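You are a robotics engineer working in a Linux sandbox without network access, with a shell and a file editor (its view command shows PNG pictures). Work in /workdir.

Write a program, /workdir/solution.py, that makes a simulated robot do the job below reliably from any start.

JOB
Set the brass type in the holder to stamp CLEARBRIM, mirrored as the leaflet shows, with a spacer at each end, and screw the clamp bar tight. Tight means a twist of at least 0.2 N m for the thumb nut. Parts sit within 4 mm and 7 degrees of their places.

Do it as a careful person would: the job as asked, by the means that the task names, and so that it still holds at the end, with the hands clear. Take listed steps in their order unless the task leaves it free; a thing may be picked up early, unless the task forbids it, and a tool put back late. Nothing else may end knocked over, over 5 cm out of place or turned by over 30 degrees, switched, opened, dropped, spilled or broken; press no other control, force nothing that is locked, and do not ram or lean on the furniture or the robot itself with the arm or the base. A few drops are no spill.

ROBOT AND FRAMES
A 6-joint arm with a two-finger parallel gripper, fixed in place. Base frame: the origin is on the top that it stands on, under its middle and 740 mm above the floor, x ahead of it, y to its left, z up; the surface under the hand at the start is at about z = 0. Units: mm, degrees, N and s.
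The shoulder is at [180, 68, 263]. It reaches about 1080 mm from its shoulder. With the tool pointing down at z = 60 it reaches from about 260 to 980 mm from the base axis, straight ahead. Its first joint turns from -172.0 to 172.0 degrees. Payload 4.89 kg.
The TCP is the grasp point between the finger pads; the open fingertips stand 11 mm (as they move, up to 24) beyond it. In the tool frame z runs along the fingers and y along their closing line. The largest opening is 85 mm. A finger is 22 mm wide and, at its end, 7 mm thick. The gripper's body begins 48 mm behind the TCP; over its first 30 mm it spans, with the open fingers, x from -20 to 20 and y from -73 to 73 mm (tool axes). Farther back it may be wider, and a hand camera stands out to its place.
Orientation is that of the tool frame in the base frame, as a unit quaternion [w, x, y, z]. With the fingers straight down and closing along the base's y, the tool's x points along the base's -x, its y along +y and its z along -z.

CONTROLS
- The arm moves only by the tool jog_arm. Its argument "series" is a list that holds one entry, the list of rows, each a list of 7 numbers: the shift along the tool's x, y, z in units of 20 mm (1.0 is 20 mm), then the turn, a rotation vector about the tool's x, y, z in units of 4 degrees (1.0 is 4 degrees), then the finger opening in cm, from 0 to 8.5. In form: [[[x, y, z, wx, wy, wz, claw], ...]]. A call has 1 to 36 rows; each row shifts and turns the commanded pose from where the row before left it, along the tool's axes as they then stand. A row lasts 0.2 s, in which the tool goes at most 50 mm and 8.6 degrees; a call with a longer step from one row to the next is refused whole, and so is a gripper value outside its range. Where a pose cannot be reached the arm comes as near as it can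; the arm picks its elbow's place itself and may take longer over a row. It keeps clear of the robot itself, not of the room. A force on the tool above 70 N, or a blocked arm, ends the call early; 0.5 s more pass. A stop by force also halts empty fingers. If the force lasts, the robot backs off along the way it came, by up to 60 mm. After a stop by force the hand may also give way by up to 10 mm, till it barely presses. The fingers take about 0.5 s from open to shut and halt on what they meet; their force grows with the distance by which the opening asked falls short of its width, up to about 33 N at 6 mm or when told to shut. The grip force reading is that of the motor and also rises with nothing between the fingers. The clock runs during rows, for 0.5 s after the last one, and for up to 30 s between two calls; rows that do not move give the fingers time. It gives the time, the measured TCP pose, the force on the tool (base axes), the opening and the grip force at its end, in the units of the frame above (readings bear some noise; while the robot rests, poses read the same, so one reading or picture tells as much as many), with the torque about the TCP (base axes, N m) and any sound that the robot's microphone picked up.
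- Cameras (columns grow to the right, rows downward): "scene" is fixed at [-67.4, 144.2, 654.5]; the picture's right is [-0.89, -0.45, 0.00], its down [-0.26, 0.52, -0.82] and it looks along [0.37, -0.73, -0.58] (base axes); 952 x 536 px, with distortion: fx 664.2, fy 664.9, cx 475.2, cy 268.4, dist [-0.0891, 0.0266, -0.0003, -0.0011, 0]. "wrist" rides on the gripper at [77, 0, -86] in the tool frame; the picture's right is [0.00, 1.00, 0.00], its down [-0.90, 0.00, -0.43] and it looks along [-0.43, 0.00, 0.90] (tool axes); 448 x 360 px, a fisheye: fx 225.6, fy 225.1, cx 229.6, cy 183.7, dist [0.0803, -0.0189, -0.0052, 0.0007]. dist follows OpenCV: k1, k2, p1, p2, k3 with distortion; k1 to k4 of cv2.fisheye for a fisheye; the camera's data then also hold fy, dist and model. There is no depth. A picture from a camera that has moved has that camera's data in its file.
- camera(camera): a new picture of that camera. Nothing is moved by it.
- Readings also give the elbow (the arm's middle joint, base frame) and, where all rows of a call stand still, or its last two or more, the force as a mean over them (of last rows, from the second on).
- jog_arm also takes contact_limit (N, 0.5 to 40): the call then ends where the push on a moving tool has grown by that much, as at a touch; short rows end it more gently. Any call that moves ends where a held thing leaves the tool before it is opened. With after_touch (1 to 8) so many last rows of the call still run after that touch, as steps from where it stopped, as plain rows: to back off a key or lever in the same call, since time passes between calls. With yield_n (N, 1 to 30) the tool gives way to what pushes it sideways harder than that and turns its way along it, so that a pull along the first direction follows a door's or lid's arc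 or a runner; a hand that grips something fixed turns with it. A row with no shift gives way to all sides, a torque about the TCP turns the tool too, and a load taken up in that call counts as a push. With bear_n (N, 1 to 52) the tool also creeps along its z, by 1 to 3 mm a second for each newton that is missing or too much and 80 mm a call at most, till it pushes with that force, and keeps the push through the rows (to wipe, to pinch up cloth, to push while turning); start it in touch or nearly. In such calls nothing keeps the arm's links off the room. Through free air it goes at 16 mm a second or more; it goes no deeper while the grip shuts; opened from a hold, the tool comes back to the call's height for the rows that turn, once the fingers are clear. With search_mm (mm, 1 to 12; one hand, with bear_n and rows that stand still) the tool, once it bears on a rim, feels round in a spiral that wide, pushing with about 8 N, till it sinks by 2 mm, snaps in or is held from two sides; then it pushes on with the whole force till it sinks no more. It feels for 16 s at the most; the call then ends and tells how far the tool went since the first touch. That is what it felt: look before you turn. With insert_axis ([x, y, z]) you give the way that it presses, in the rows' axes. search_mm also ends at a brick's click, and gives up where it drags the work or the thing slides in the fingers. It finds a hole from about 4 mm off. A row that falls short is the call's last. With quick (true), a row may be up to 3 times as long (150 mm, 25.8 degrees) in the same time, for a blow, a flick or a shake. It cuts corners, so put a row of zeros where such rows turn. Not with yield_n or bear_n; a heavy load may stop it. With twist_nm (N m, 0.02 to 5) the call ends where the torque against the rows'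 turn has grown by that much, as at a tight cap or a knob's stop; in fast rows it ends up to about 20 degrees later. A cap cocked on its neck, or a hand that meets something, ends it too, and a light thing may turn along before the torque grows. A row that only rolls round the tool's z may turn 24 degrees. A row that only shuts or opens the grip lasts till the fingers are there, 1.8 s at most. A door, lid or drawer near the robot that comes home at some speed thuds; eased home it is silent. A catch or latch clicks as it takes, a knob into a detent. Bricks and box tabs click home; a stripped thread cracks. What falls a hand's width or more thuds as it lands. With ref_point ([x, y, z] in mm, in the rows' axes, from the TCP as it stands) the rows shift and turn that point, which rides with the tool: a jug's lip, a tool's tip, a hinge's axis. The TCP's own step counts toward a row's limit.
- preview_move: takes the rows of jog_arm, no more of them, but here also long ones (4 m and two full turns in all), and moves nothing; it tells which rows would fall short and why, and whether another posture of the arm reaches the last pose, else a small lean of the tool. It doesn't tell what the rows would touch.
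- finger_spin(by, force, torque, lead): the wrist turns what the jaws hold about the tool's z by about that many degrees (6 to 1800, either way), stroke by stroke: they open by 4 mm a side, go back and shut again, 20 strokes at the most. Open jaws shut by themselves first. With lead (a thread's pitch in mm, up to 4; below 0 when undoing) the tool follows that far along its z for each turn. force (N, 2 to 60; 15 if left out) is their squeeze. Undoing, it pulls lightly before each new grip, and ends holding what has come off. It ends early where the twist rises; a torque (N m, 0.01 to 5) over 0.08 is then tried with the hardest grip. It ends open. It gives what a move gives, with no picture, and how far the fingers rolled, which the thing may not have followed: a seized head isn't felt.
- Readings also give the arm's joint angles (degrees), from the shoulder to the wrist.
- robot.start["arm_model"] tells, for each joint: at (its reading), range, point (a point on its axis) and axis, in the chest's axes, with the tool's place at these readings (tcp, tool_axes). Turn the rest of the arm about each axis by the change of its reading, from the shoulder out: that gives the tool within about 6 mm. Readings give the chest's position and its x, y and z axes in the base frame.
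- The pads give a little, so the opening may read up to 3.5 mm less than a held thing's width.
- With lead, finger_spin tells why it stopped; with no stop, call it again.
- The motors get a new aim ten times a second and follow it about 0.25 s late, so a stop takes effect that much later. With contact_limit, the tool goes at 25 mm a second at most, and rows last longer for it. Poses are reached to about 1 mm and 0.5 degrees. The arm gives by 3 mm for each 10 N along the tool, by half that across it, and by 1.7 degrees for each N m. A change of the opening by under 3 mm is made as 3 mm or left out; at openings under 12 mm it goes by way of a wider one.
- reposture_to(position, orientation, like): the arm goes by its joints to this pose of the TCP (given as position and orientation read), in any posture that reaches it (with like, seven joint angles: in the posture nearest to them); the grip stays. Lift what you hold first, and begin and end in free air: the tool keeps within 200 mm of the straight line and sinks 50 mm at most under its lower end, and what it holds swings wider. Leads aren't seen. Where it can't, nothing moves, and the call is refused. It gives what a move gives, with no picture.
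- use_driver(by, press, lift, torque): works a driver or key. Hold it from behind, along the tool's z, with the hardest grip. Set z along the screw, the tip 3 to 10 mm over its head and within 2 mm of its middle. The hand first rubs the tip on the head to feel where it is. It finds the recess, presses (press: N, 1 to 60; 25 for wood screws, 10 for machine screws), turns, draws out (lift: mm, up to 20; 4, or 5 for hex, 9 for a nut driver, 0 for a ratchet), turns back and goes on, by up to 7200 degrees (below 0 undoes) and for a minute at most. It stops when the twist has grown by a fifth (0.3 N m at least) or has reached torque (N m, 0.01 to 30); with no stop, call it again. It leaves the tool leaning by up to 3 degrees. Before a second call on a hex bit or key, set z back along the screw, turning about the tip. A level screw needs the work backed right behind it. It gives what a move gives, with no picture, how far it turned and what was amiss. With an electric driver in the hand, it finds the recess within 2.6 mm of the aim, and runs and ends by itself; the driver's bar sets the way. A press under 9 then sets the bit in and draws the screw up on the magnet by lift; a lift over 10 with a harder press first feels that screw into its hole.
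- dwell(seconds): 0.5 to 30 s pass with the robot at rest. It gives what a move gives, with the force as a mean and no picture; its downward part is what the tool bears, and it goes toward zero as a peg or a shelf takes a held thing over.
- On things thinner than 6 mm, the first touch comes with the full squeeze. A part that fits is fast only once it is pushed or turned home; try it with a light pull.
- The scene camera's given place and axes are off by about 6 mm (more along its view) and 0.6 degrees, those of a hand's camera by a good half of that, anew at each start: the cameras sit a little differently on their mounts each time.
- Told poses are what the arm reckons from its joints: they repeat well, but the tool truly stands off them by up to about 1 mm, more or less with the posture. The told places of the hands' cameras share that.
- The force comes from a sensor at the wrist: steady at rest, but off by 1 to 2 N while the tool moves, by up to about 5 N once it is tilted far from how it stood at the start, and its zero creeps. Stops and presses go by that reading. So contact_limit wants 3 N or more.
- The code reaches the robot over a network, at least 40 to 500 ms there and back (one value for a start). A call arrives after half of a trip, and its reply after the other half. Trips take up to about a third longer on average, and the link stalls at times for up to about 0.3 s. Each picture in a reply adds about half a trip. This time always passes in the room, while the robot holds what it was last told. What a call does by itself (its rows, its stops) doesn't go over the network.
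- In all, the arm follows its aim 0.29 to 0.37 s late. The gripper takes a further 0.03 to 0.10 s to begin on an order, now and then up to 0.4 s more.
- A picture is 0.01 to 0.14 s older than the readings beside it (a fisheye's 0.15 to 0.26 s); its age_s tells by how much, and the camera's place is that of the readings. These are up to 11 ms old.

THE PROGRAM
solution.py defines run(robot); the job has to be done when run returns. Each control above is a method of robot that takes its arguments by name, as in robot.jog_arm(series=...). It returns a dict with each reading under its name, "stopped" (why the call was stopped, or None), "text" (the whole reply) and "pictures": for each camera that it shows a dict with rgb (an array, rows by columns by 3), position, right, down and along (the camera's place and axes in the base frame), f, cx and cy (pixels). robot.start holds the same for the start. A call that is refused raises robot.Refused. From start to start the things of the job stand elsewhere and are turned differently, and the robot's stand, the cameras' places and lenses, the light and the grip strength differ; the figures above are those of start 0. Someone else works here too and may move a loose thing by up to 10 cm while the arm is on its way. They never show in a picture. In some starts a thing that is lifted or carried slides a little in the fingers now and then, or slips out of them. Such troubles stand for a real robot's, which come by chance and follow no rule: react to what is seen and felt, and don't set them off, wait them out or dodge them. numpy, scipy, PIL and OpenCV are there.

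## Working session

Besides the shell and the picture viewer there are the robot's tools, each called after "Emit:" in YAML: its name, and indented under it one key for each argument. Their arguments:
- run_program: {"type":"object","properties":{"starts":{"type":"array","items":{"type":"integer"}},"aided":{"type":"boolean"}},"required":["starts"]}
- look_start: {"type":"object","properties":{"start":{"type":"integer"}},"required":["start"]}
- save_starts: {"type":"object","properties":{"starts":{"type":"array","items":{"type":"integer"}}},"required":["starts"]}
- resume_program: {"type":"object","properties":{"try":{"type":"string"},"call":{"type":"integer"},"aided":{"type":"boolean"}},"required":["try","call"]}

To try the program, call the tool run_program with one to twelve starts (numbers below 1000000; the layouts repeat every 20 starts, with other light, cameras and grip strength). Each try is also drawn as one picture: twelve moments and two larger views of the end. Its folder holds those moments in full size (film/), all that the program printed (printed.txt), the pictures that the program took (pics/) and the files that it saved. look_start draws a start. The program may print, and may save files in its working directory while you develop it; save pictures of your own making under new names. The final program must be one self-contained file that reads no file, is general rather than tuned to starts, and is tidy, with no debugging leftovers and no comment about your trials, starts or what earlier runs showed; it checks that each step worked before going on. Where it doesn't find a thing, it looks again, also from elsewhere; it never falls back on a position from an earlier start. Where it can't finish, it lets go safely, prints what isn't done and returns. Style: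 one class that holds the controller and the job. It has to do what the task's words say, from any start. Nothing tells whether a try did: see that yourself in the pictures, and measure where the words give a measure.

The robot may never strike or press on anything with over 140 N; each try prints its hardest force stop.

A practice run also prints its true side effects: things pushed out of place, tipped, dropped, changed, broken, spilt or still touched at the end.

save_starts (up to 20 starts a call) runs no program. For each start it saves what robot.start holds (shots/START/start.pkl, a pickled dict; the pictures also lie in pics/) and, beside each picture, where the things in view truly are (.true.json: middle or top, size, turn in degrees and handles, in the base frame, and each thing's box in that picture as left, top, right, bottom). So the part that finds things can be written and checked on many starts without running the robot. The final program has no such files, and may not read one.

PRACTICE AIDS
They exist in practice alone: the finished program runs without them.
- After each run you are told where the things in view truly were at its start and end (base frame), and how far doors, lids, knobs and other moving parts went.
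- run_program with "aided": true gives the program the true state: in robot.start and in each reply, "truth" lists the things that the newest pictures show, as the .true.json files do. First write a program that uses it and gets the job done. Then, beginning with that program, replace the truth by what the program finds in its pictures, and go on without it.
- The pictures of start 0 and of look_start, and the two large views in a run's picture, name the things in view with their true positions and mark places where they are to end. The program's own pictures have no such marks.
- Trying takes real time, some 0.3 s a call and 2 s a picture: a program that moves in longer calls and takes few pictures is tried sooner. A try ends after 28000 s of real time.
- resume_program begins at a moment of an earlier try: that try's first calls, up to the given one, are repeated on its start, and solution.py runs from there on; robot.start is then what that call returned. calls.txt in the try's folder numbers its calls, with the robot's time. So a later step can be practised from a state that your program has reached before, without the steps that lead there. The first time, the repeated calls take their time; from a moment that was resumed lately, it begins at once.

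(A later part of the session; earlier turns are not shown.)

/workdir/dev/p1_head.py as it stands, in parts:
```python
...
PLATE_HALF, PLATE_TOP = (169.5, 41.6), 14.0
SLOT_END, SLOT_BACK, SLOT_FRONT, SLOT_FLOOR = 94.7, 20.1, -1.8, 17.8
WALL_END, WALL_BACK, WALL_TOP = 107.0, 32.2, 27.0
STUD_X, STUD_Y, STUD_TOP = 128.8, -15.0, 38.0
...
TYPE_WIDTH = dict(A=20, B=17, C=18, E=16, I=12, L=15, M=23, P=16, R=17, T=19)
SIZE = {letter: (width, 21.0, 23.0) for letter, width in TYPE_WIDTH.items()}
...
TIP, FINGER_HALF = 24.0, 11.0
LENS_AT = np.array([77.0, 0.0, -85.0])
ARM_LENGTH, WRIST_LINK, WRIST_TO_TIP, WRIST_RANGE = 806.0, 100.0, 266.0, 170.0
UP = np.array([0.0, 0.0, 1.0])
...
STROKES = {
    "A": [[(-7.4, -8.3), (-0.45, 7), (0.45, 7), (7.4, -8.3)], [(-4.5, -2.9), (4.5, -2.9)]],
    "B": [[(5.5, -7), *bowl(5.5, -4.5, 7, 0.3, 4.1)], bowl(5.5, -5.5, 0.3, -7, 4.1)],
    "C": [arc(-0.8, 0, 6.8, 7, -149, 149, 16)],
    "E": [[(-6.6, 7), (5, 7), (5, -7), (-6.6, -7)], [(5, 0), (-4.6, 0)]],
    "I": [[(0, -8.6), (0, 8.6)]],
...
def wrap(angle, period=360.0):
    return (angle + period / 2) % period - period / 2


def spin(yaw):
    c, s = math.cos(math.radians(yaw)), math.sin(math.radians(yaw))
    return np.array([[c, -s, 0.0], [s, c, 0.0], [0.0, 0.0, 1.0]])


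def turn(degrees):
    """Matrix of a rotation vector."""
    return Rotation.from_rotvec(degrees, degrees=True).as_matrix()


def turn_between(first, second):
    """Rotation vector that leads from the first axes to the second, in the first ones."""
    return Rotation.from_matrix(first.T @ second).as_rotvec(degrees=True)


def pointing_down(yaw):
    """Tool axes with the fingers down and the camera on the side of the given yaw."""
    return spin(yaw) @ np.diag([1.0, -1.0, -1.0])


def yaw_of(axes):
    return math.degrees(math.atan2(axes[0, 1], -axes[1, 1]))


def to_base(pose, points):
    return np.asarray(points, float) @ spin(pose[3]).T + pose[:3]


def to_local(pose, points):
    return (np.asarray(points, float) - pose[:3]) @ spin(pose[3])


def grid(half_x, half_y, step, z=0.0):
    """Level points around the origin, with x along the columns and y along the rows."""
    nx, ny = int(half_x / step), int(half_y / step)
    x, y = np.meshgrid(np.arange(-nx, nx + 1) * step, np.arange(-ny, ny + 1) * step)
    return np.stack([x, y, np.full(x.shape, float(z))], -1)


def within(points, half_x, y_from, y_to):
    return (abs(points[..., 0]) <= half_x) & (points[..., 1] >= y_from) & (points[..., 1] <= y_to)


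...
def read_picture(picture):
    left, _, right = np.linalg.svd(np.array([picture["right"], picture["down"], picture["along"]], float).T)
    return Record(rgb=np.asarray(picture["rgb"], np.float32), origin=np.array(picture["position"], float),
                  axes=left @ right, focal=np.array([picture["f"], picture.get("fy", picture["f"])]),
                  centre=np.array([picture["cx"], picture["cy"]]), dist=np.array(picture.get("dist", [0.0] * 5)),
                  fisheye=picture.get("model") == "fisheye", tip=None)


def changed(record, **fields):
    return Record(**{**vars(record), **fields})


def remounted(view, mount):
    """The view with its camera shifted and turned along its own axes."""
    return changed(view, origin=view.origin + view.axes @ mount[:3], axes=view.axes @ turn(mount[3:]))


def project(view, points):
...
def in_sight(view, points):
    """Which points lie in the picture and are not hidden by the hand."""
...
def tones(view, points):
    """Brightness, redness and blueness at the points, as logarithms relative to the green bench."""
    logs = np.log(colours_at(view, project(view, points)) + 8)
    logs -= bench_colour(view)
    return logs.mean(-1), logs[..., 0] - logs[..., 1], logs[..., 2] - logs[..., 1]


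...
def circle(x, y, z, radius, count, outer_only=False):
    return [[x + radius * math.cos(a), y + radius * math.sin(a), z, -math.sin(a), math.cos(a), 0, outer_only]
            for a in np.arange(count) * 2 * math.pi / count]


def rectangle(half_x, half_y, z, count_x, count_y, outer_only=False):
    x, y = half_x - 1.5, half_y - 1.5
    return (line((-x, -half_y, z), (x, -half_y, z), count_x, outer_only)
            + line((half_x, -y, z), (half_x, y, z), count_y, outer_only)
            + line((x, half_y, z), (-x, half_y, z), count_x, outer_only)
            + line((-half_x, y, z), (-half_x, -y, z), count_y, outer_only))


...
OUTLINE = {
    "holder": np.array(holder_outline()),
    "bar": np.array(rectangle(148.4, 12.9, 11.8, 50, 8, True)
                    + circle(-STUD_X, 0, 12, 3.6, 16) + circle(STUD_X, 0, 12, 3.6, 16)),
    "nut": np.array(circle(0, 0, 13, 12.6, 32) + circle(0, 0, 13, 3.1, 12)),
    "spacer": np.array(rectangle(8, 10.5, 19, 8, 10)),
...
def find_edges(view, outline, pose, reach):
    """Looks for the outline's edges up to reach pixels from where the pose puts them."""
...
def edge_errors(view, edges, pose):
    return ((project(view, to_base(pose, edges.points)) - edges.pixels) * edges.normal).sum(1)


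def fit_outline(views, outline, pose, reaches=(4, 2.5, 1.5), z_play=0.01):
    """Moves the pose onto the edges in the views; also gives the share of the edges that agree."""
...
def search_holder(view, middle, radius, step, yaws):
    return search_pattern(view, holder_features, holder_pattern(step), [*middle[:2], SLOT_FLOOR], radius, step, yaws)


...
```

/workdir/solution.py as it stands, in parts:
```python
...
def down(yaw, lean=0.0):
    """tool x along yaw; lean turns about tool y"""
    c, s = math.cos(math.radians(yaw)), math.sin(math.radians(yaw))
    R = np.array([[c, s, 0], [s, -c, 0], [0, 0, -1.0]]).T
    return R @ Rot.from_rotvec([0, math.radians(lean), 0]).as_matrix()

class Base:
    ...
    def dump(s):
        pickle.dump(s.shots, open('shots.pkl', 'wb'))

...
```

```bash
cd /workdir/dev; cat > p2_scan.py <<'EOF'

# ---------------------------------------------------------------- small parts

def ink(letter, points, blur):
    """How far each point of the type's face belongs to the raised letter, from 0 to 1."""
    distance = np.full(points.shape[:-1], np.inf)
    for stroke in STROKES[letter]:
        for i, (start, end) in enumerate(zip(stroke, stroke[1:])):
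            length = math.dist(start, end)
            heading = math.degrees(math.atan2(end[1] - start[1], end[0] - start[0]))
            along, aside, _ = np.moveaxis(to_local(np.array([*start, 0, heading]), points), -1, 0)
            piece = np.hypot(along - np.clip(along, 0, length), aside) - 1.6
            piece = np.maximum(piece, -along) if i == 0 else piece
            piece = np.maximum(piece, along - length) if i == len(stroke) - 2 else piece
            distance = np.minimum(distance, piece)
    return 1 / (1 + np.exp(distance / blur))


def standard(values):
    values = values - values.mean()
    return values / (np.linalg.norm(values) + 1e-6)


def fit_letter(views, letter, pose, z_play=0.01):
    """Moves the pose onto the letter in the views; also gives the correlation with it."""
    face = grid(TYPE_WIDTH[letter] / 2 - 1.3, 9.2, 0.65, 23).reshape(-1, 3)
    pose = np.array(pose, float)
    samples = []
    for view in views:
        seen = face[in_sight(view, to_base(pose, face))]
        if len(seen) < 0.6 * len(face):
            return pose, 0.0
        blur = 0.55 * np.linalg.norm(view.origin - pose[:3]) / view.focal[0]
        samples.append((view, view.rgb.mean(2), seen, standard(ink(letter, seen, blur))))

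    def errors(step):
        misses = []
        for view, grey, seen, wanted in samples:
            pixels = project(view, to_base(pose + step, seen))
            misses.append(standard(map_coordinates(grey, pixels.T[::-1], order=1, mode="nearest")) - wanted)
        return np.concatenate([*misses, [0.08 * step[2] / z_play]])

    result = least_squares(errors, np.zeros(4), x_scale=[1, 1, 1, 5], max_nfev=25, xtol=1e-3, ftol=1e-4)
    return pose + result.x, 1 - np.sum(result.fun[:-1] ** 2) / (2 * len(views))


def fit_thing(views, kind, pose, z_play=0.01):
    if kind in STROKES:
        return fit_letter(views, kind, pose, z_play)
    return fit_outline(views, OUTLINE[kind], pose, z_play=z_play)


def peaks_of(score, least, spacing):
    return [tuple(at) for at in np.argwhere((score >= maximum_filter(score, spacing)) & (score > least))]


def letter_guesses(light, step):
    """Places in a picture from above that look like a letter: (row, column), letter, yaw."""
    patch = grid(10, 10, step)
    disc = (np.linalg.norm(patch, axis=-1) < 9.6).astype(np.float32)
    image = np.exp(0.5 * light).astype(np.float32)
    mean = cv2.filter2D(image, -1, disc / disc.sum())
    spread = np.sqrt(np.maximum(cv2.filter2D(image * image, -1, disc) - disc.sum() * mean ** 2, 0) + 0.004 * disc.sum())
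    scores, yaws = [], []
    for letter, width in TYPE_WIDTH.items():
        score, best_yaw = np.zeros_like(image), np.zeros_like(image)
        for yaw in range(0, 360, 12):
            face = patch @ spin(yaw)
            shape = np.where(abs(face[..., 0]) < width / 2 - 1, ink(letter, face, 0.6), 0.35)
            kernel = standard((shape - shape[disc > 0].mean()) * disc).astype(np.float32)
            match = cv2.filter2D(image, -1, kernel) / spread
            best_yaw[match > score] = yaw
            score = np.maximum(score, match)
        scores.append(score)
        yaws.append(best_yaw)
    scores, yaws = np.array(scores), np.array(yaws)
    for row, column in peaks_of(scores.max(0), 0.55, int(12 / step)):
        top, left = max(row - 3, 0), max(column - 3, 0)
        near = scores[:, top:row + 4, left:column + 4]
        for k in np.argsort(-near.max((1, 2)))[:3]:
            at = tuple(np.unravel_index(near[k].argmax(), near[k].shape) + np.array([top, left]))
            yield at, list(TYPE_WIDTH)[k], float(yaws[k][at])


def nut_guesses(light, step):
    radius = np.linalg.norm(grid(20, 20, step), axis=-1)
    disc, ring = radius < 11, (radius > 15) & (radius < 20)
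    contrast = cv2.filter2D(light, -1, ring / ring.sum() - disc / disc.sum())
    return [(at, "nut", 0.0) for at in peaks_of(contrast, 0.35, int(20 / step))]


def spacer_guesses(light, red, step):
    """Places where a rectangle of a spacer's size has an edge on all four sides."""
    slopes = [np.gradient(cv2.GaussianBlur(image, None, 0.7)) for image in (light, 2 * red)]
    patch = grid(14, 14, step)
    score, best_yaw = np.zeros_like(light), np.zeros_like(light)
    for yaw in range(0, 180, 10):
        local, sides = patch @ spin(yaw), []
        for axis, half in enumerate((8.0, 10.5)):
            dx, dy, _ = spin(yaw)[:, axis]
            slope = np.minimum(np.hypot(*(dx * by_column + dy * by_row for by_row, by_column in slopes)), 0.15)
            for side in (-half, half):
                kernel = np.exp(-(local[..., axis] - side) ** 2) * (abs(local[..., 1 - axis]) < 17 - half)
                sides.append(cv2.filter2D(slope, -1, kernel / kernel.sum()))
        match = np.min(sides, 0) + np.mean(sides, 0)
        best_yaw[match > score] = yaw
        score = np.maximum(score, match)
    return [(at, "spacer", float(best_yaw[at])) for at in peaks_of(score, 0.12, int(8 / step))]


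def supports(holder, place):
    """The heights at which a part may stand at this place."""
    local = to_local(holder, place)
    heights = [] if within(local, PLATE_HALF[0] + 3, -PLATE_HALF[1] - 3, PLATE_HALF[1] + 3) else [0.0]
    if within(local, SLOT_END, SLOT_FRONT, SLOT_BACK):
        heights += [SLOT_FLOOR]
    elif within(local, PLATE_HALF[0], -PLATE_HALF[1], PLATE_HALF[1]):
        heights += [PLATE_TOP]
    if within(local, 150, STUD_Y - 13, WALL_BACK):
        heights += [WALL_TOP]
    return heights


def looks_of(view, kind, pose):
    width, depth, height = SIZE[kind]
    if kind in STROKES:
        face = grid(width / 2 - 1.5, 9, 0.8, height)
        raised = ink(kind, face, 0.3)
        light, red, blue = tones(view, to_base(pose, face))
        rim = tones(view, to_base(pose, np.array(rectangle(width / 2, depth / 2, 21, 10, 10))[:, :3]))
        return dict(contrast=light[raised > 0.8].mean() - light[raised < 0.1].mean(), red=red.mean(),
                    rim=np.mean(rim[1] - rim[2]), yellow=np.mean((red - blue)[raised > 0.8]))
    light, red, blue = tones(view, to_base(pose, grid(width / 2 - 2.5, depth / 2 - 2.5, 1, height) if kind == "spacer" else np.array(circle(0, 0, height, 8, 30))[:, :3]))
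    return dict(light=light.mean(), spread=light.std(), red=red.mean(), blue=blue.mean())


def scan(view, holder):
    """The upright small parts that a wrist picture shows."""
    level, step = 22.0, 1.2
    height = view.origin[2] - level
    frame = np.array([*view.origin[:2], level, yaw_of(view.tool)])
    points = to_base(frame, grid(0.62 * height, height, step) - [0.2 * height, 0, 0])
    seen = in_sight(view, points)
    light, red, _ = tones(view, points)
    inner = cv2.erode(seen.astype(np.uint8), np.ones((13, 13)), borderValue=0) > 0
    things = []
    for at, kind, yaw in [*letter_guesses(light, step), *nut_guesses(light, step), *spacer_guesses(light, red, step)]:
        if not inner[at] or to_local(holder, points[at])[1] > 190:
            continue
        for foot in (0.0, PLATE_TOP, SLOT_FLOOR, WALL_TOP):
            top = view.origin + (points[at] - view.origin) * (view.origin[2] - holder[2] - foot - SIZE[kind][2]) / height
            if foot in supports(holder, top):
                pose, score = fit_thing([view], kind, [*top[:2], holder[2] + foot, frame[3] + yaw])
                things.append(Record(kind=kind, pose=pose, score=score, looks=looks_of(view, kind, pose)))
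    return things

EOF
cat > p3_arm.py <<'EOF'

class Typesetter:
    """Drives the arm and does the job."""

    def __init__(self, robot):
        self.robot = robot
        self.accept(robot.start)
        self.aim, self.aim_axes, self.gap = self.tip, self.axes, robot.start["finger_gap"]
        model = robot.start["arm_model"]
        self.hub = np.array(robot.start["chest position"]) + model["point"][0]
        self.arm_offset = float(np.dot(np.subtract(model["tcp"], model["point"][0]), model["axis"][1]))
        self.lens_axes = self.axes.T @ read_picture(robot.start["pictures"]["wrist"]).axes
        self.lens_at, self.lens_bias, self.mount = LENS_AT, np.zeros(3), np.zeros(6)
        self.holder = None
        self.things = []

    # ------------------------------------------------------------ motion

    def accept(self, reply):
        w, x, y, z = reply["orientation"]
        self.reply = reply
        self.axes = Rotation.from_quat([x, y, z, w]).as_matrix()
        self.tip = np.array(reply["position"], float) + TIP * self.axes[:, 2]
        return reply

    def heading(self, tip):
        """Direction of the arm's plane for this tip, and how far out in it the tip lies."""
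        x, y = tip[:2] - self.hub[:2]
        out = math.sqrt(max(x * x + y * y - self.arm_offset ** 2, 1.0))
        return math.degrees(math.atan2(y, x) - math.atan2(self.arm_offset, out)), out

    def wrist_angle(self, tip, yaw):
        return wrap(self.heading(tip)[0] - yaw + 180)

    def lean_needed(self, tip):
        """By how many degrees the fingers have to point outwards to reach this tip."""
        out = self.heading(tip)[1]
        for lean in range(25):
            c, s = math.cos(math.radians(lean)), math.sin(math.radians(lean))
            if math.hypot(out - WRIST_TO_TIP * s - WRIST_LINK * c,
                          tip[2] + WRIST_TO_TIP * c - WRIST_LINK * s - self.hub[2]) <= ARM_LENGTH:
                break
        return lean

    def hand_axes(self, tip, yaw):
        """Tool axes nearest to pointing down at this yaw that the arm can take at this tip."""
        wrist = self.wrist_angle(tip, yaw)
        yaw += wrist - np.clip(wrist, -WRIST_RANGE, WRIST_RANGE)
        return turn(-self.lean_needed(tip) * spin(self.heading(tip)[0])[:, 1]) @ pointing_down(yaw)

    def rows_to(self, tip, axes, stride):
        """Rows along a straight line; the hand turns the way round that the wrist allows."""
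        swing = wrap(self.heading(tip)[0] - self.heading(self.aim)[0])
        swing -= self.wrist_angle(tip, yaw_of(axes)) - self.wrist_angle(self.aim, yaw_of(self.aim_axes))
        tilt = turn_between(self.aim_axes, spin(-swing) @ axes)
        count = math.ceil(max(np.linalg.norm(tip - self.aim) / stride, (abs(swing) + np.linalg.norm(tilt)) / 8, 1))
        frames = [spin(swing * i / count) @ self.aim_axes @ turn(tilt * i / count) for i in range(count + 1)]
        places = [self.aim + (tip - self.aim) * i / count - TIP * frames[i][:, 2] for i in range(count + 1)]
        return [[*((places[i + 1] - places[i]) @ frames[i] / 20).tolist(),
                 *(turn_between(frames[i], frames[i + 1]) / 4).tolist(), self.gap / 10] for i in range(count)]

    def move(self, tip, axes=None, stride=40.0, touch=None):
        """Moves the tip; with touch, only till it meets that force. Tells whether it was stopped."""
        tip, axes = np.array(tip, float), self.aim_axes if axes is None else axes
        rows = self.rows_to(tip, axes, stride)
        options = {} if touch is None else {"contact_limit": touch}
        for first in range(0, len(rows), 36):
            if self.accept(self.robot.jog_arm(series=[rows[first:first + 36]], **options))["stopped"]:
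                self.aim, self.aim_axes = self.tip, self.axes
                return True
        trust = 1.0 if np.linalg.norm(self.tip - tip) > 3 else 0.4 if np.linalg.norm(tip - self.aim) > 30 else 0.0
        self.aim = tip + trust * (self.tip - tip)
        self.aim_axes = axes @ turn(trust * turn_between(axes, self.axes))
        return False

    def open_to(self, gap):
        self.gap = float(gap)
        self.move(self.aim)
        return self.reply["finger_gap"]

    def travel(self, tip, axes, stride=40.0, level=50.0):
        """Goes up, across and down. The hand never swings round near the cards behind the holder."""
        tip = np.array(tip, float)
        level = max(level, tip[2])
        if self.aim[2] < level - 1.5:
            self.move([*self.aim[:2], level], self.risen_axes(level), stride)
        level = max(level, self.aim[2]) if self.holder is None else level
        goal = np.array([*tip[:2], level])
        if self.holder is not None and np.linalg.norm(turn_between(self.aim_axes, axes)) > 20:
            for end, facing in ((self.aim, self.aim_axes), (goal, axes)):
                x, y, z = to_local(self.holder, end)
                if y > 70:
                    self.move(to_base(self.holder, [x, 60, z]), facing, stride)
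        stopped = self.move(goal, axes, stride)
        if stopped or level - tip[2] > 0.5 and self.move(tip, axes, stride):
            raise RuntimeError("the arm met something on its way")

    def risen_axes(self, level):
        """The hand's axes, leaning further where the arm would not reach straight up to the level."""
        more = self.lean_needed(np.array([*self.aim[:2], level])) - self.lean_needed(self.aim)
        return turn(-max(more, 0) * spin(self.heading(self.aim)[0])[:, 1]) @ self.aim_axes

    # ------------------------------------------------------------ looking

    def raw_look(self):
        view = read_picture(self.robot.camera(camera="wrist")["pictures"]["wrist"])
        return changed(view, gap=self.reply["finger_gap"], told_tip=self.tip, told_axes=self.axes)

    def calibrated(self, view, mount=None):
        origin, tool = view.origin - self.lens_bias, view.axes @ self.lens_axes.T
        view = changed(view, origin=origin, tool=tool, tip=origin + tool @ (TIP * UP - self.lens_at))
        return remounted(view, self.mount if mount is None else mount)

    def look(self):
        return self.calibrated(self.raw_look())

    def go_look(self, place, height, yaw):
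        """Takes the hand to where its camera is over the place, with the tip at that height."""
        tip = np.array([*place[:2], height]) - LENS_AT[0] * spin(yaw)[:, 0]
        self.travel(tip, self.hand_axes(tip, yaw))

    def find_holder(self):
        """Finds the holder roughly from afar and confirms it with the wrist camera."""
        high = max(self.aim[2], 300.0)
        self.move([*self.aim[:2], high], self.risen_axes(high))
        self.open_to(40)
        scene = read_picture(self.robot.start["pictures"]["scene"])
        middle = scene.origin - scene.axes[:, 2] * scene.origin[2] / scene.axes[2, 2]
        for swing in (0, 30, -30, 15):
            if swing:
                out = middle[:2] - self.hub[:2]
                aside = spin(swing) @ np.array([*out * 480 / np.linalg.norm(out), 0]) + [*self.hub[:2], high]
                self.travel(aside, self.hand_axes(aside, self.heading(aside)[0] + 180))
                scene = read_picture(self.robot.camera(camera="scene")["pictures"]["scene"])
            score, pose = max((search_holder(view, middle, 700, 4, range(0, 360, 4)) for view in (scene, self.look())),
                              key=lambda found: found[0])
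            if score < 0.62:
                continue
            self.go_look(pose, high, pose[3] - 90)
            score, pose = search_holder(self.look(), pose, 260, 2, pose[3] + np.array([*range(-6, 7), *range(174, 187)]))
            if score > 0.7:
                self.holder = pose
                return
        raise RuntimeError("the holder was not found")

    def calibrate(self):
        """Finds the holder's exact pose together with how the wrist camera sits on its mount."""
        shots = []
        for side, x, y, height in ((-90, 0, -10, 130), (-90, -125, -25, 50), (-90, 125, -25, 50),
                                   (90, 125, 25, 50), (90, -125, 25, 50), (90, 0, 10, 130)):
            self.go_look(to_base(self.holder, [x, y, 0]), height, self.holder[3] + side)
            shots.append(self.raw_look())
        self.fit_lens(shots)
        self.fit_mount(shots, (8, 6, 4, 2.5, 1.5))
        return shots

    def fit_lens(self, shots):
        """The told camera place is the told hand's plus a fixed part and a bias in the base frame."""
        self.lens_axes = Rotation.from_matrix([shot.told_axes.T @ shot.axes for shot in shots]).mean().as_matrix()
        terms = [np.hstack([shot.axes @ self.lens_axes.T, np.eye(3)]) for shot in shots]
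        offsets = [shot.origin - shot.told_tip + TIP * shot.told_axes[:, 2] - term[:, :3] @ LENS_AT
                   for shot, term in zip(shots, terms)]
        both = np.linalg.lstsq(np.vstack([*terms, 0.1 * np.eye(6)]), np.concatenate([*offsets, np.zeros(6)]))[0]
        self.lens_at, self.lens_bias = LENS_AT + both[:3], both[3:]

    def fit_mount(self, shots, reaches):
        for reach in reaches:
            edges = [find_edges(self.calibrated(shot), OUTLINE["holder"], self.holder, reach) for shot in shots]

            def errors(values):
                pose = np.array([*values[:2], self.holder[2], values[2]])
                misses = [edge_errors(self.calibrated(shot, values[3:]), found, pose) for shot, found in zip(shots, edges)]
                return np.concatenate([*misses, values[3:] * np.repeat([0.1, 1.0], 3)])

            result = least_squares(errors, [*self.holder[[0, 1, 3]], *self.mount], loss="cauchy", f_scale=0.25 * reach)
            self.holder[[0, 1, 3]], self.mount = result.x[:3], result.x[3:]
        return np.mean(abs(result.fun) < 0.7)
EOF
cat > p4_job.py <<'EOF'

    def work(self):
        self.find_holder()
        self.calibrate()
        for x, y in ((0, 30), (290, 30), (290, -110), (290, -250), (0, -250), (0, -110), (-290, -250), (-290, -110), (-290, 30)):
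            self.go_look(to_base(self.holder, [x, y, 0]), 130, self.holder[3] - 90)
            self.look()


def run(robot):
    Typesetter(robot).work()
EOF
cat > wrap.py <<'EOF'


# ======== development wrapper ========
def run(robot):
    import pickle, traceback, time as _t
    np.set_printoptions(suppress=True, precision=2, linewidth=200)
    logf = open('log.txt', 'w'); calls = []; views = []
    def log(*a): print(*a, file=logf, flush=True)
    class Proxy:
        start = robot.start; Refused = robot.Refused
        def __getattr__(s, name):
            def call(**kw):
                r = getattr(robot, name)(**kw); calls.append(name)
                if name != 'camera' and 'position' in r:
                    log('   #%d %s%s t=%.0f' % (len(calls), name, {k: v for k, v in kw.items() if k != 'series'} or '', r['time']), r['position'], 'F', r['ft_force'], 'gap', r['finger_gap'], (r['stopped'] or '')[:70],
                        {k: r[k] for k in r if k not in ('stopped', 'text', 'time', 'position', 'orientation', 'ft_force', 'torque', 'finger_gap', 'gripper_force', 'joint angles', 'elbow', 'chest position', 'chest axes', 'truth', 'pictures', 'mean force', "joints allow a turn about the tool's z of")} or '')
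                return r
            return call
    def short(v):
        if isinstance(v, Record): return '<%s>' % ' '.join(short(getattr(v, k)) for k in ('kind', 'pose', 'score') if hasattr(v, k))
        if isinstance(v, (list, tuple)): return '[' + ' '.join(short(x) for x in v) + ']'
        if isinstance(v, np.ndarray): return str(v) if v.ndim == 1 else 'M'
        if isinstance(v, float): return '%.2f' % v
        return str(v)
    quiet = ('accept heading wrist_angle lean_needed hand_axes rows_to move open_to travel risen_axes calibrated look raw_look go_look ' + globals().get('QUIET', '')).split()
    def trace(name, f):
        def g(self, *a, **k):
            log('>', name, short(a), k or '')
            r = f(self, *a, **k)
            log('<', name, short(r))
            return r
        return g
    for name, f in list(vars(Typesetter).items()):
        if callable(f) and not name.startswith('__') and name not in quiet and not isinstance(f, staticmethod): setattr(Typesetter, name, trace(name, f))
    raw = Typesetter.raw_look
    def raw_look(self):
        v = raw(self); views.append(dict(vars(v), rgb=v.rgb.astype(np.uint8), call=len(calls))); log('   #%d view %d' % (len(calls), len(views) - 1)); return v
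    Typesetter.raw_look = raw_look
    job = Typesetter(Proxy())
    try:
        getattr(job, globals().get('ENTRY', 'work'))()
    except Exception:
        log(traceback.format_exc()); print(traceback.format_exc()[-600:])
    log('holder', job.holder, 'mount', job.mount, 'bias', job.lens_bias, 'at', job.lens_at, 'cpu', _t.process_time())
    pickle.dump(dict(views=views, truth=robot.start.get('truth'), state={k: getattr(job, k) for k in ('holder', 'mount', 'lens_bias', 'lens_at', 'lens_axes')}), open('rec.pkl', 'wb'))
EOF
cat > build.sh <<'EOF'
#!/bin/bash
cd /workdir/dev; cat p1_head.py p2_scan.py p3_arm.py p4_job.py > sol.py
if [ "$1" = final ]; then cp sol.py ../solution.py; else cat sol.py $1 wrap.py > ../solution.py; fi
python3 -m py_compile ../solution.py
EOF
chmod +x build.sh; ./build.sh
```

```text
(no output)
```

Emit:
run_program:
  starts: [0,6,14,15,4,23]

```text
start 0: the program ran to its end; ended at 49 s after 37 calls; force stops 0; side effects: none; picture: runs/009_start0/film.png
truly, at the start (base frame, mm): end spacer middle [331.0, -318.0, 10.0], turned -61.0 degrees; letter c type middle [159.0, -766.0, 12.0], turned -169.0 degrees; letter l type middle [124.0, -412.0, 12.0], turned 54.0 degrees; letter e type middle [238.0, -400.0, 12.0], turned 73.0 degrees; letter a type middle [316.0, -453.0, 12.0], turned -104.0 degrees; letter r type middle [123.0, -676.0, 12.0], turned -77.0 degrees; letter b type middle [126.0, -577.0, 12.0], turned -30.0 degrees; letter r type middle [162.0, -877.0, 12.0], turned -149.0 degrees; letter i type middle [150.0, -481.0, 12.0], turned -74.0 degrees; letter m type middle [159.0, -631.0, 12.0], turned -93.0 degrees; end spacer middle [253.0, -792.0, 10.0], turned -39.0 degrees; clamp bar middle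 [54.0, -659.0, 6.0], turned -98.0 degrees; thumb nut middle [306.0, -877.0, 7.0], turned 108.0 degrees; thumb nut middle [305.0, -271.0, 7.0], turned 20.0 degrees; leaflet middle [522.0, -421.0, 133.0], turned -98.0 degrees; letter p type middle [135.0, -513.0, 12.0], turned -94.0 degrees
truly, at the end (base frame, mm): end spacer middle [331.0, -318.0, 10.0], turned -61.0 degrees; letter c type middle [159.0, -766.0, 12.0], turned -169.0 degrees; letter l type middle [124.0, -412.0, 12.0], turned 54.0 degrees; letter e type middle [238.0, -400.0, 12.0], turned 73.0 degrees; letter a type middle [316.0, -453.0, 12.0], turned -104.0 degrees; letter r type middle [123.0, -676.0, 12.0], turned -77.0 degrees; letter b type middle [126.0, -577.0, 12.0], turned -30.0 degrees; letter r type middle [162.0, -877.0, 12.0], turned -149.0 degrees; letter i type middle [150.0, -481.0, 12.0], turned -74.0 degrees; letter m type middle [159.0, -631.0, 12.0], turned -93.0 degrees; end spacer middle [253.0, -792.0, 10.0], turned -39.0 degrees; clamp bar middle [54.0, -659.0, 6.0], turned -98.0 degrees; thumb nut middle [306.0, -877.0, 7.0], turned 108.0 degrees; thumb nut middle [305.0, -271.0, 7.0], turned 20.0 degrees; leaflet middle [522.0, -421.0, 133.0], turned -98.0 degrees; sample lids carton middle [325.0, -40.0, 30.0], turned -95.0 degrees

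start 6: the program ran to its end; ended at 0 s after 1 calls; force stops 0; side effects: none; picture: runs/009_start6/film.png
truly, at the start (base frame, mm): end spacer middle [544.0, -749.0, 10.0], turned 68.0 degrees; letter c type middle [191.0, -385.0, 12.0], turned -80.0 degrees; letter l type middle [423.0, -761.0, 12.0], turned -16.0 degrees; letter e type middle [284.0, -800.0, 12.0], turned -93.0 degrees; letter a type middle [389.0, -888.0, 12.0], turned -98.0 degrees; letter r type middle [281.0, -473.0, 12.0], turned 131.0 degrees; letter b type middle [371.0, -531.0, 12.0], turned -92.0 degrees; letter r type middle [149.0, -320.0, 12.0], turned 54.0 degrees; letter i type middle [453.0, -701.0, 12.0], turned -83.0 degrees; letter m type middle [304.0, -518.0, 12.0], turned -57.0 degrees; end spacer middle [72.0, -347.0, 10.0], turned -49.0 degrees; clamp bar middle [397.0, -415.0, 6.0], turned -26.0 degrees; thumb nut middle [259.0, -749.0, 7.0], turned -19.0 degrees; thumb nut middle [436.0, -603.0, 7.0], turned -11.0 degrees; letter p type middle [390.0, -581.0, 12.0], turned 131.0 degrees
truly, at the end (base frame, mm): end spacer middle [544.0, -749.0, 10.0], turned 68.0 degrees; letter c type middle [191.0, -385.0, 12.0], turned -80.0 degrees; letter l type middle [423.0, -761.0, 12.0], turned -16.0 degrees; letter e type middle [284.0, -800.0, 12.0], turned -93.0 degrees; letter a type middle [389.0, -888.0, 12.0], turned -98.0 degrees; letter r type middle [281.0, -473.0, 12.0], turned 131.0 degrees; letter b type middle [371.0, -531.0, 12.0], turned -92.0 degrees; letter r type middle [149.0, -320.0, 12.0], turned 54.0 degrees; letter i type middle [453.0, -701.0, 12.0], turned -83.0 degrees; letter m type middle [304.0, -518.0, 12.0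], turned -57.0 degrees; end spacer middle [72.0, -347.0, 10.0], turned -49.0 degrees; clamp bar middle [397.0, -415.0, 6.0], turned -26.0 degrees; thumb nut middle [259.0, -749.0, 7.0], turned -19.0 degrees; thumb nut middle [436.0, -603.0, 7.0], turned -11.0 degrees; letter p type middle [390.0, -581.0, 12.0], turned 131.0 degrees
~~~~^^^^^^^^^^^^^^^^^^^^^^^^^^^^^^^^^^^^^^^^^^^^^^
  File "solution.py", line 544, in move
    if self.accept(self.robot.jog_arm(series=[rows[first:first + 36]], **options))["stopped"]:
                   ~~~~~~~~~~~~~~~~~~^^^^^^^^^^^^^^^^^^^^^^^^^^^^^^^^^^^^^^^^^^^^
  File "solution.py", line 677, in call
    r = getattr(robot, name)(**kw); calls.append(name)
           ~~~~~~~~~~~~^^
Refused: 8.53 is not a number from 0 to 8.5

start 14: the program ran to its end; ended at 0 s after 1 calls; force stops 0; side effects: none; picture: runs/009_start14/film.png
truly, at the start (base frame, mm): end spacer middle [708.0, -287.0, 10.0], turned -46.0 degrees; letter c type middle [438.0, -296.0, 12.0], turned 39.0 degrees; letter l type middle [736.0, -219.0, 12.0], turned -134.0 degrees; letter e type middle [790.0, -170.0, 12.0], turned 133.0 degrees; letter a type middle [766.0, -342.0, 12.0], turned 16.0 degrees; letter r type middle [382.0, -173.0, 12.0], turned 164.0 degrees; letter b type middle [575.0, -173.0, 12.0], turned 31.0 degrees; letter r type middle [263.0, -161.0, 12.0], turned -23.0 degrees; letter i type middle [699.0, -142.0, 12.0], turned 50.0 degrees; letter m type middle [519.0, -131.0, 12.0], turned -157.0 degrees; end spacer middle [202.0, -184.0, 10.0], turned -150.0 degrees; clamp bar middle [576.0, 7.0, 6.0], turned -37.0 degrees; thumb nut middle [348.0, -59.0, 7.0], turned -106.0 degrees; thumb nut middle [767.0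, -90.0, 7.0], turned -64.0 degrees; letter p type middle [637.0, -135.0, 12.0], turned 176.0 degrees; letter t type middle [325.0, -195.0, 12.0], turned -180.0 degrees
truly, at the end (base frame, mm): end spacer middle [708.0, -287.0, 10.0], turned -46.0 degrees; letter c type middle [438.0, -296.0, 12.0], turned 39.0 degrees; letter l type middle [736.0, -219.0, 12.0], turned -134.0 degrees; letter e type middle [790.0, -170.0, 12.0], turned 133.0 degrees; letter a type middle [766.0, -342.0, 12.0], turned 16.0 degrees; letter r type middle [382.0, -173.0, 12.0], turned 164.0 degrees; letter b type middle [575.0, -173.0, 12.0], turned 31.0 degrees; letter r type middle [263.0, -161.0, 12.0], turned -23.0 degrees; letter i type middle [699.0, -142.0, 12.0], turned 50.0 degrees; letter m type middle [519.0, -131.0, 12.0], turned -157.0 degrees; end spacer middle [202.0, -184.0, 10.0], turned -150.0 degrees; clamp bar middle [576.0, 7.0, 6.0], turned -37.0 degrees; thumb nut middle [348.0, -59.0, 7.0], turned -106.0 degrees; thumb nut middle [767.0, -90.0, 7.0], turned -64.0 degrees; letter p type middle [637.0, -135.0, 12.0], turned 176.0 degrees; letter t type middle [325.0, -195.0, 12.0], turned -180.0 degrees
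~~~~^^^^^^^^^^^^^^^^^^^^^^^^^^^^^^^^^^^^^^^^^^^^^^
  File "solution.py", line 544, in move
    if self.accept(self.robot.jog_arm(series=[rows[first:first + 36]], **options))["stopped"]:
                   ~~~~~~~~~~~~~~~~~~^^^^^^^^^^^^^^^^^^^^^^^^^^^^^^^^^^^^^^^^^^^^
  File "solution.py", line 677, in call
    r = getattr(robot, name)(**kw); calls.append(name)
           ~~~~~~~~~~~~^^
Refused: 8.53 is not a number from 0 to 8.5

start 15: the program ran to its end; ended at 0 s after 1 calls; force stops 0; side effects: none; picture: runs/009_start15/film.png
truly, at the start (base frame, mm): end spacer middle [957.0, -260.0, 10.0], turned -58.0 degrees; letter c type middle [459.0, -43.0, 12.0], turned -102.0 degrees; letter l type middle [804.0, -150.0, 12.0], turned -160.0 degrees; letter e type middle [831.0, -342.0, 12.0], turned -82.0 degrees; letter a type middle [896.0, -299.0, 12.0], turned 59.0 degrees; letter r type middle [560.0, -167.0, 12.0], turned 38.0 degrees; letter b type middle [620.0, -118.0, 12.0], turned -160.0 degrees; letter r type middle [403.0, -246.0, 12.0], turned -179.0 degrees; letter i type middle [744.0, -159.0, 12.0], turned 165.0 degrees; letter m type middle [576.0, -122.0, 12.0], turned -114.0 degrees; end spacer middle [336.0, -364.0, 10.0], turned -84.0 degrees; clamp bar middle [662.0, -50.0, 6.0], turned -7.0 degrees; thumb nut middle [440.0, -172.0, 7.0], turned 104.0 degrees; thumb nut middle [911.0, -135.0, 7.0], turned -123.0 degrees; letter t type middle [375.0, -195.0, 12.0], turned -180.0 degrees; letter p type middle [687.0, -135.0, 12.0], turned 176.0 degrees
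truly, at the end (base frame, mm): end spacer middle [957.0, -260.0, 10.0], turned -58.0 degrees; letter c type middle [459.0, -43.0, 12.0], turned -102.0 degrees; letter l type middle [804.0, -150.0, 12.0], turned -160.0 degrees; letter e type middle [831.0, -342.0, 12.0], turned -82.0 degrees; letter a type middle [896.0, -299.0, 12.0], turned 59.0 degrees; letter r type middle [560.0, -167.0, 12.0], turned 38.0 degrees; letter b type middle [620.0, -118.0, 12.0], turned -160.0 degrees; letter r type middle [403.0, -246.0, 12.0], turned -179.0 degrees; letter i type middle [744.0, -159.0, 12.0], turned 165.0 degrees; letter m type middle [576.0, -122.0, 12.0], turned -114.0 degrees; end spacer middle [336.0, -364.0, 10.0], turned -84.0 degrees; clamp bar middle [662.0, -50.0, 6.0], turned -7.0 degrees; thumb nut middle [440.0, -172.0, 7.0], turned 104.0 degrees; thumb nut middle [911.0, -135.0, 7.0], turned -123.0 degrees; letter t type middle [375.0, -195.0, 12.0], turned -180.0 degrees; letter p type middle [687.0, -135.0, 12.0], turned 176.0 degrees
~~~~^^^^^^^^^^^^^^^^^^^^^^^^^^^^^^^^^^^^^^^^^^^^^^
  File "solution.py", line 544, in move
    if self.accept(self.robot.jog_arm(series=[rows[first:first + 36]], **options))["stopped"]:
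                   ~~~~~~~~~~~~~~~~~~^^^^^^^^^^^^^^^^^^^^^^^^^^^^^^^^^^^^^^^^^^^^
  File "solution.py", line 677, in call
    r = getattr(robot, name)(**kw); calls.append(name)
           ~~~~~~~~~~~~^^
Refused: 8.51 is not a number from 0 to 8.5

start 4: the program ran to its end; ended at 0 s after 1 calls; force stops 0; side effects: none; picture: runs/009_start4/film.png
truly, at the start (base frame, mm): end spacer middle [217.0, 822.0, 10.0], turned -84.0 degrees; letter c type middle [33.0, 413.0, 12.0], turned -68.0 degrees; letter l type middle [60.0, 791.0, 12.0], turned 63.0 degrees; letter e type middle [55.0, 845.0, 12.0], turned -155.0 degrees; letter a type middle [244.0, 866.0, 12.0], turned -117.0 degrees; letter r type middle [74.0, 509.0, 12.0], turned -144.0 degrees; letter b type middle [27.0, 557.0, 12.0], turned -92.0 degrees; letter r type middle [187.0, 437.0, 12.0], turned 94.0 degrees; letter i type middle [116.0, 799.0, 12.0], turned 62.0 degrees; letter m type middle [24.0, 502.0, 12.0], turned -91.0 degrees; end spacer middle [169.0, 340.0, 10.0], turned 167.0 degrees; clamp bar middle [-36.0, 544.0, 6.0], turned -98.0 degrees; thumb nut middle [277.0, 582.0, 7.0], turned -47.0 degrees; thumb nut middle [-5.0, 812.0, 7.0], turned 91.0 degrees; proof card middle [359.0, 370.0, 72.0], turned -90.0 degrees; leaflet middle [429.0, 772.0, 133.0], turned -90.0 degrees
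truly, at the end (base frame, mm): end spacer middle [217.0, 822.0, 10.0], turned -84.0 degrees; letter c type middle [33.0, 413.0, 12.0], turned -68.0 degrees; letter l type middle [60.0, 791.0, 12.0], turned 63.0 degrees; letter e type middle [55.0, 845.0, 12.0], turned -155.0 degrees; letter a type middle [244.0, 866.0, 12.0], turned -117.0 degrees; letter r type middle [74.0, 509.0, 12.0], turned -144.0 degrees; letter b type middle [27.0, 557.0, 12.0], turned -92.0 degrees; letter r type middle [187.0, 437.0, 12.0], turned 94.0 degrees; letter i type middle [116.0, 799.0, 12.0], turned 62.0 degrees; letter m type middle [24.0, 502.0, 12.0], turned -91.0 degrees; end spacer middle [169.0, 340.0, 10.0], turned 167.0 degrees; clamp bar middle [-36.0, 544.0, 6.0], turned -98.0 degrees; thumb nut middle [277.0, 582.0, 7.0], turned -47.0 degrees; thumb nut middle [-5.0, 812.0, 7.0], turned 91.0 degrees; proof card middle [359.0, 370.0, 72.0], turned -90.0 degrees; leaflet middle [429.0, 772.0, 133.0], turned -90.0 degrees
~~~~^^^^^^^^^^^^^^^^^^^^^^^^^^^^^^^^^^^^^^^^^^^^^^
  File "solution.py", line 544, in move
    if self.accept(self.robot.jog_arm(series=[rows[first:first + 36]], **options))["stopped"]:
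                   ~~~~~~~~~~~~~~~~~~^^^^^^^^^^^^^^^^^^^^^^^^^^^^^^^^^^^^^^^^^^^^
  File "solution.py", line 677, in call
    r = getattr(robot, name)(**kw); calls.append(name)
           ~~~~~~~~~~~~^^
Refused: 8.52 is not a number from 0 to 8.5

start 23: the program ran to its end; ended at 0 s after 1 calls; force stops 0; side effects: none; picture: runs/009_start23/film.png
truly, at the start (base frame, mm): end spacer middle [556.0, -765.0, 10.0], turned 173.0 degrees; letter c type middle [233.0, -408.0, 12.0], turned 162.0 degrees; letter l type middle [417.0, -736.0, 12.0], turned -64.0 degrees; letter e type middle [321.0, -755.0, 12.0], turned 125.0 degrees; letter a type middle [345.0, -837.0, 12.0], turned 21.0 degrees; letter r type middle [322.0, -485.0, 12.0], turned 30.0 degrees; letter b type middle [263.0, -484.0, 12.0], turned 159.0 degrees; letter r type middle [208.0, -455.0, 12.0], turned 73.0 degrees; letter i type middle [288.0, -780.0, 12.0], turned -76.0 degrees; letter m type middle [300.0, -527.0, 12.0], turned 145.0 degrees; end spacer middle [65.0, -528.0, 10.0], turned 169.0 degrees; clamp bar middle [388.0, -377.0, 6.0], turned 142.0 degrees; thumb nut middle [178.0, -280.0, 7.0], turned -58.0 degrees; thumb nut middle [533.0, -645.0, 7.0], turned -79.0 degrees; letter t type middle [127.0, -403.0, 12.0], turned 135.0 degrees; letter p type middle [390.0, -581.0, 12.0], turned 131.0 degrees
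truly, at the end (base frame, mm): end spacer middle [556.0, -765.0, 10.0], turned 173.0 degrees; letter c type middle [233.0, -408.0, 12.0], turned 162.0 degrees; letter l type middle [417.0, -736.0, 12.0], turned -64.0 degrees; letter e type middle [321.0, -755.0, 12.0], turned 125.0 degrees; letter a type middle [345.0, -837.0, 12.0], turned 21.0 degrees; letter r type middle [322.0, -485.0, 12.0], turned 30.0 degrees; letter b type middle [263.0, -484.0, 12.0], turned 159.0 degrees; letter r type middle [208.0, -455.0, 12.0], turned 73.0 degrees; letter i type middle [288.0, -780.0, 12.0], turned -76.0 degrees; letter m type middle [300.0, -527.0, 12.0], turned 145.0 degrees; end spacer middle [65.0, -528.0, 10.0], turned 169.0 degrees; clamp bar middle [388.0, -377.0, 6.0], turned 142.0 degrees; thumb nut middle [178.0, -280.0, 7.0], turned -58.0 degrees; thumb nut middle [533.0, -645.0, 7.0], turned -79.0 degrees; letter t type middle [127.0, -403.0, 12.0], turned 135.0 degrees; letter p type middle [390.0, -581.0, 12.0], turned 131.0 degrees
~~~~^^^^^^^^^^^^^^^^^^^^^^^^^^^^^^^^^^^^^^^^^^^^^^
  File "solution.py", line 544, in move
    if self.accept(self.robot.jog_arm(series=[rows[first:first + 36]], **options))["stopped"]:
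                   ~~~~~~~~~~~~~~~~~~^^^^^^^^^^^^^^^^^^^^^^^^^^^^^^^^^^^^^^^^^^^^
  File "solution.py", line 677, in call
    r = getattr(robot, name)(**kw); calls.append(name)
           ~~~~~~~~~~~~^^
Refused: 8.53 is not a number from 0 to 8.5
```

```bash
cd /workdir; for d in $(ls -d runs/*/ | tail -6); do echo $d; grep -E "^holder|< fit_mount|stopped|Error" $d/log.txt; done; df -h /workdir | tail -1
```

```text
runs/009_start0/
< fit_mount 0.98
holder [ 230.72 -600.4     0.    269.96] mount [ 3.64  1.82 -2.78  0.02  0.06  0.27] bias [0.39 1.61 0.13] at [ 76.83   0.13 -84.96] cpu 4.89186435
runs/009_start14/
    if self.accept(self.robot.jog_arm(series=[rows[first:first + 36]], **options))["stopped"]:
holder None mount [0. 0. 0. 0. 0. 0.] bias [0. 0. 0.] at [ 77.   0. -85.] cpu 0.674195515
runs/009_start15/
    if self.accept(self.robot.jog_arm(series=[rows[first:first + 36]], **options))["stopped"]:
holder None mount [0. 0. 0. 0. 0. 0.] bias [0. 0. 0.] at [ 77.   0. -85.] cpu 0.700589913
runs/009_start23/
    if self.accept(self.robot.jog_arm(series=[rows[first:first + 36]], **options))["stopped"]:
holder None mount [0. 0. 0. 0. 0. 0.] bias [0. 0. 0.] at [ 77.   0. -85.] cpu 0.535168944
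runs/009_start4/
    if self.accept(self.robot.jog_arm(series=[rows[first:first + 36]], **options))["stopped"]:
holder None mount [0. 0. 0. 0. 0. 0.] bias [0. 0. 0.] at [ 77.   0. -85.] cpu 0.718251329
runs/009_start6/
    if self.accept(self.robot.jog_arm(series=[rows[first:first + 36]], **options))["stopped"]:
holder None mount [0. 0. 0. 0. 0. 0.] bias [0. 0. 0.] at [ 77.   0. -85.] cpu 0.674791061
/dev/vda        252G  1.6G   80G   2% /
```

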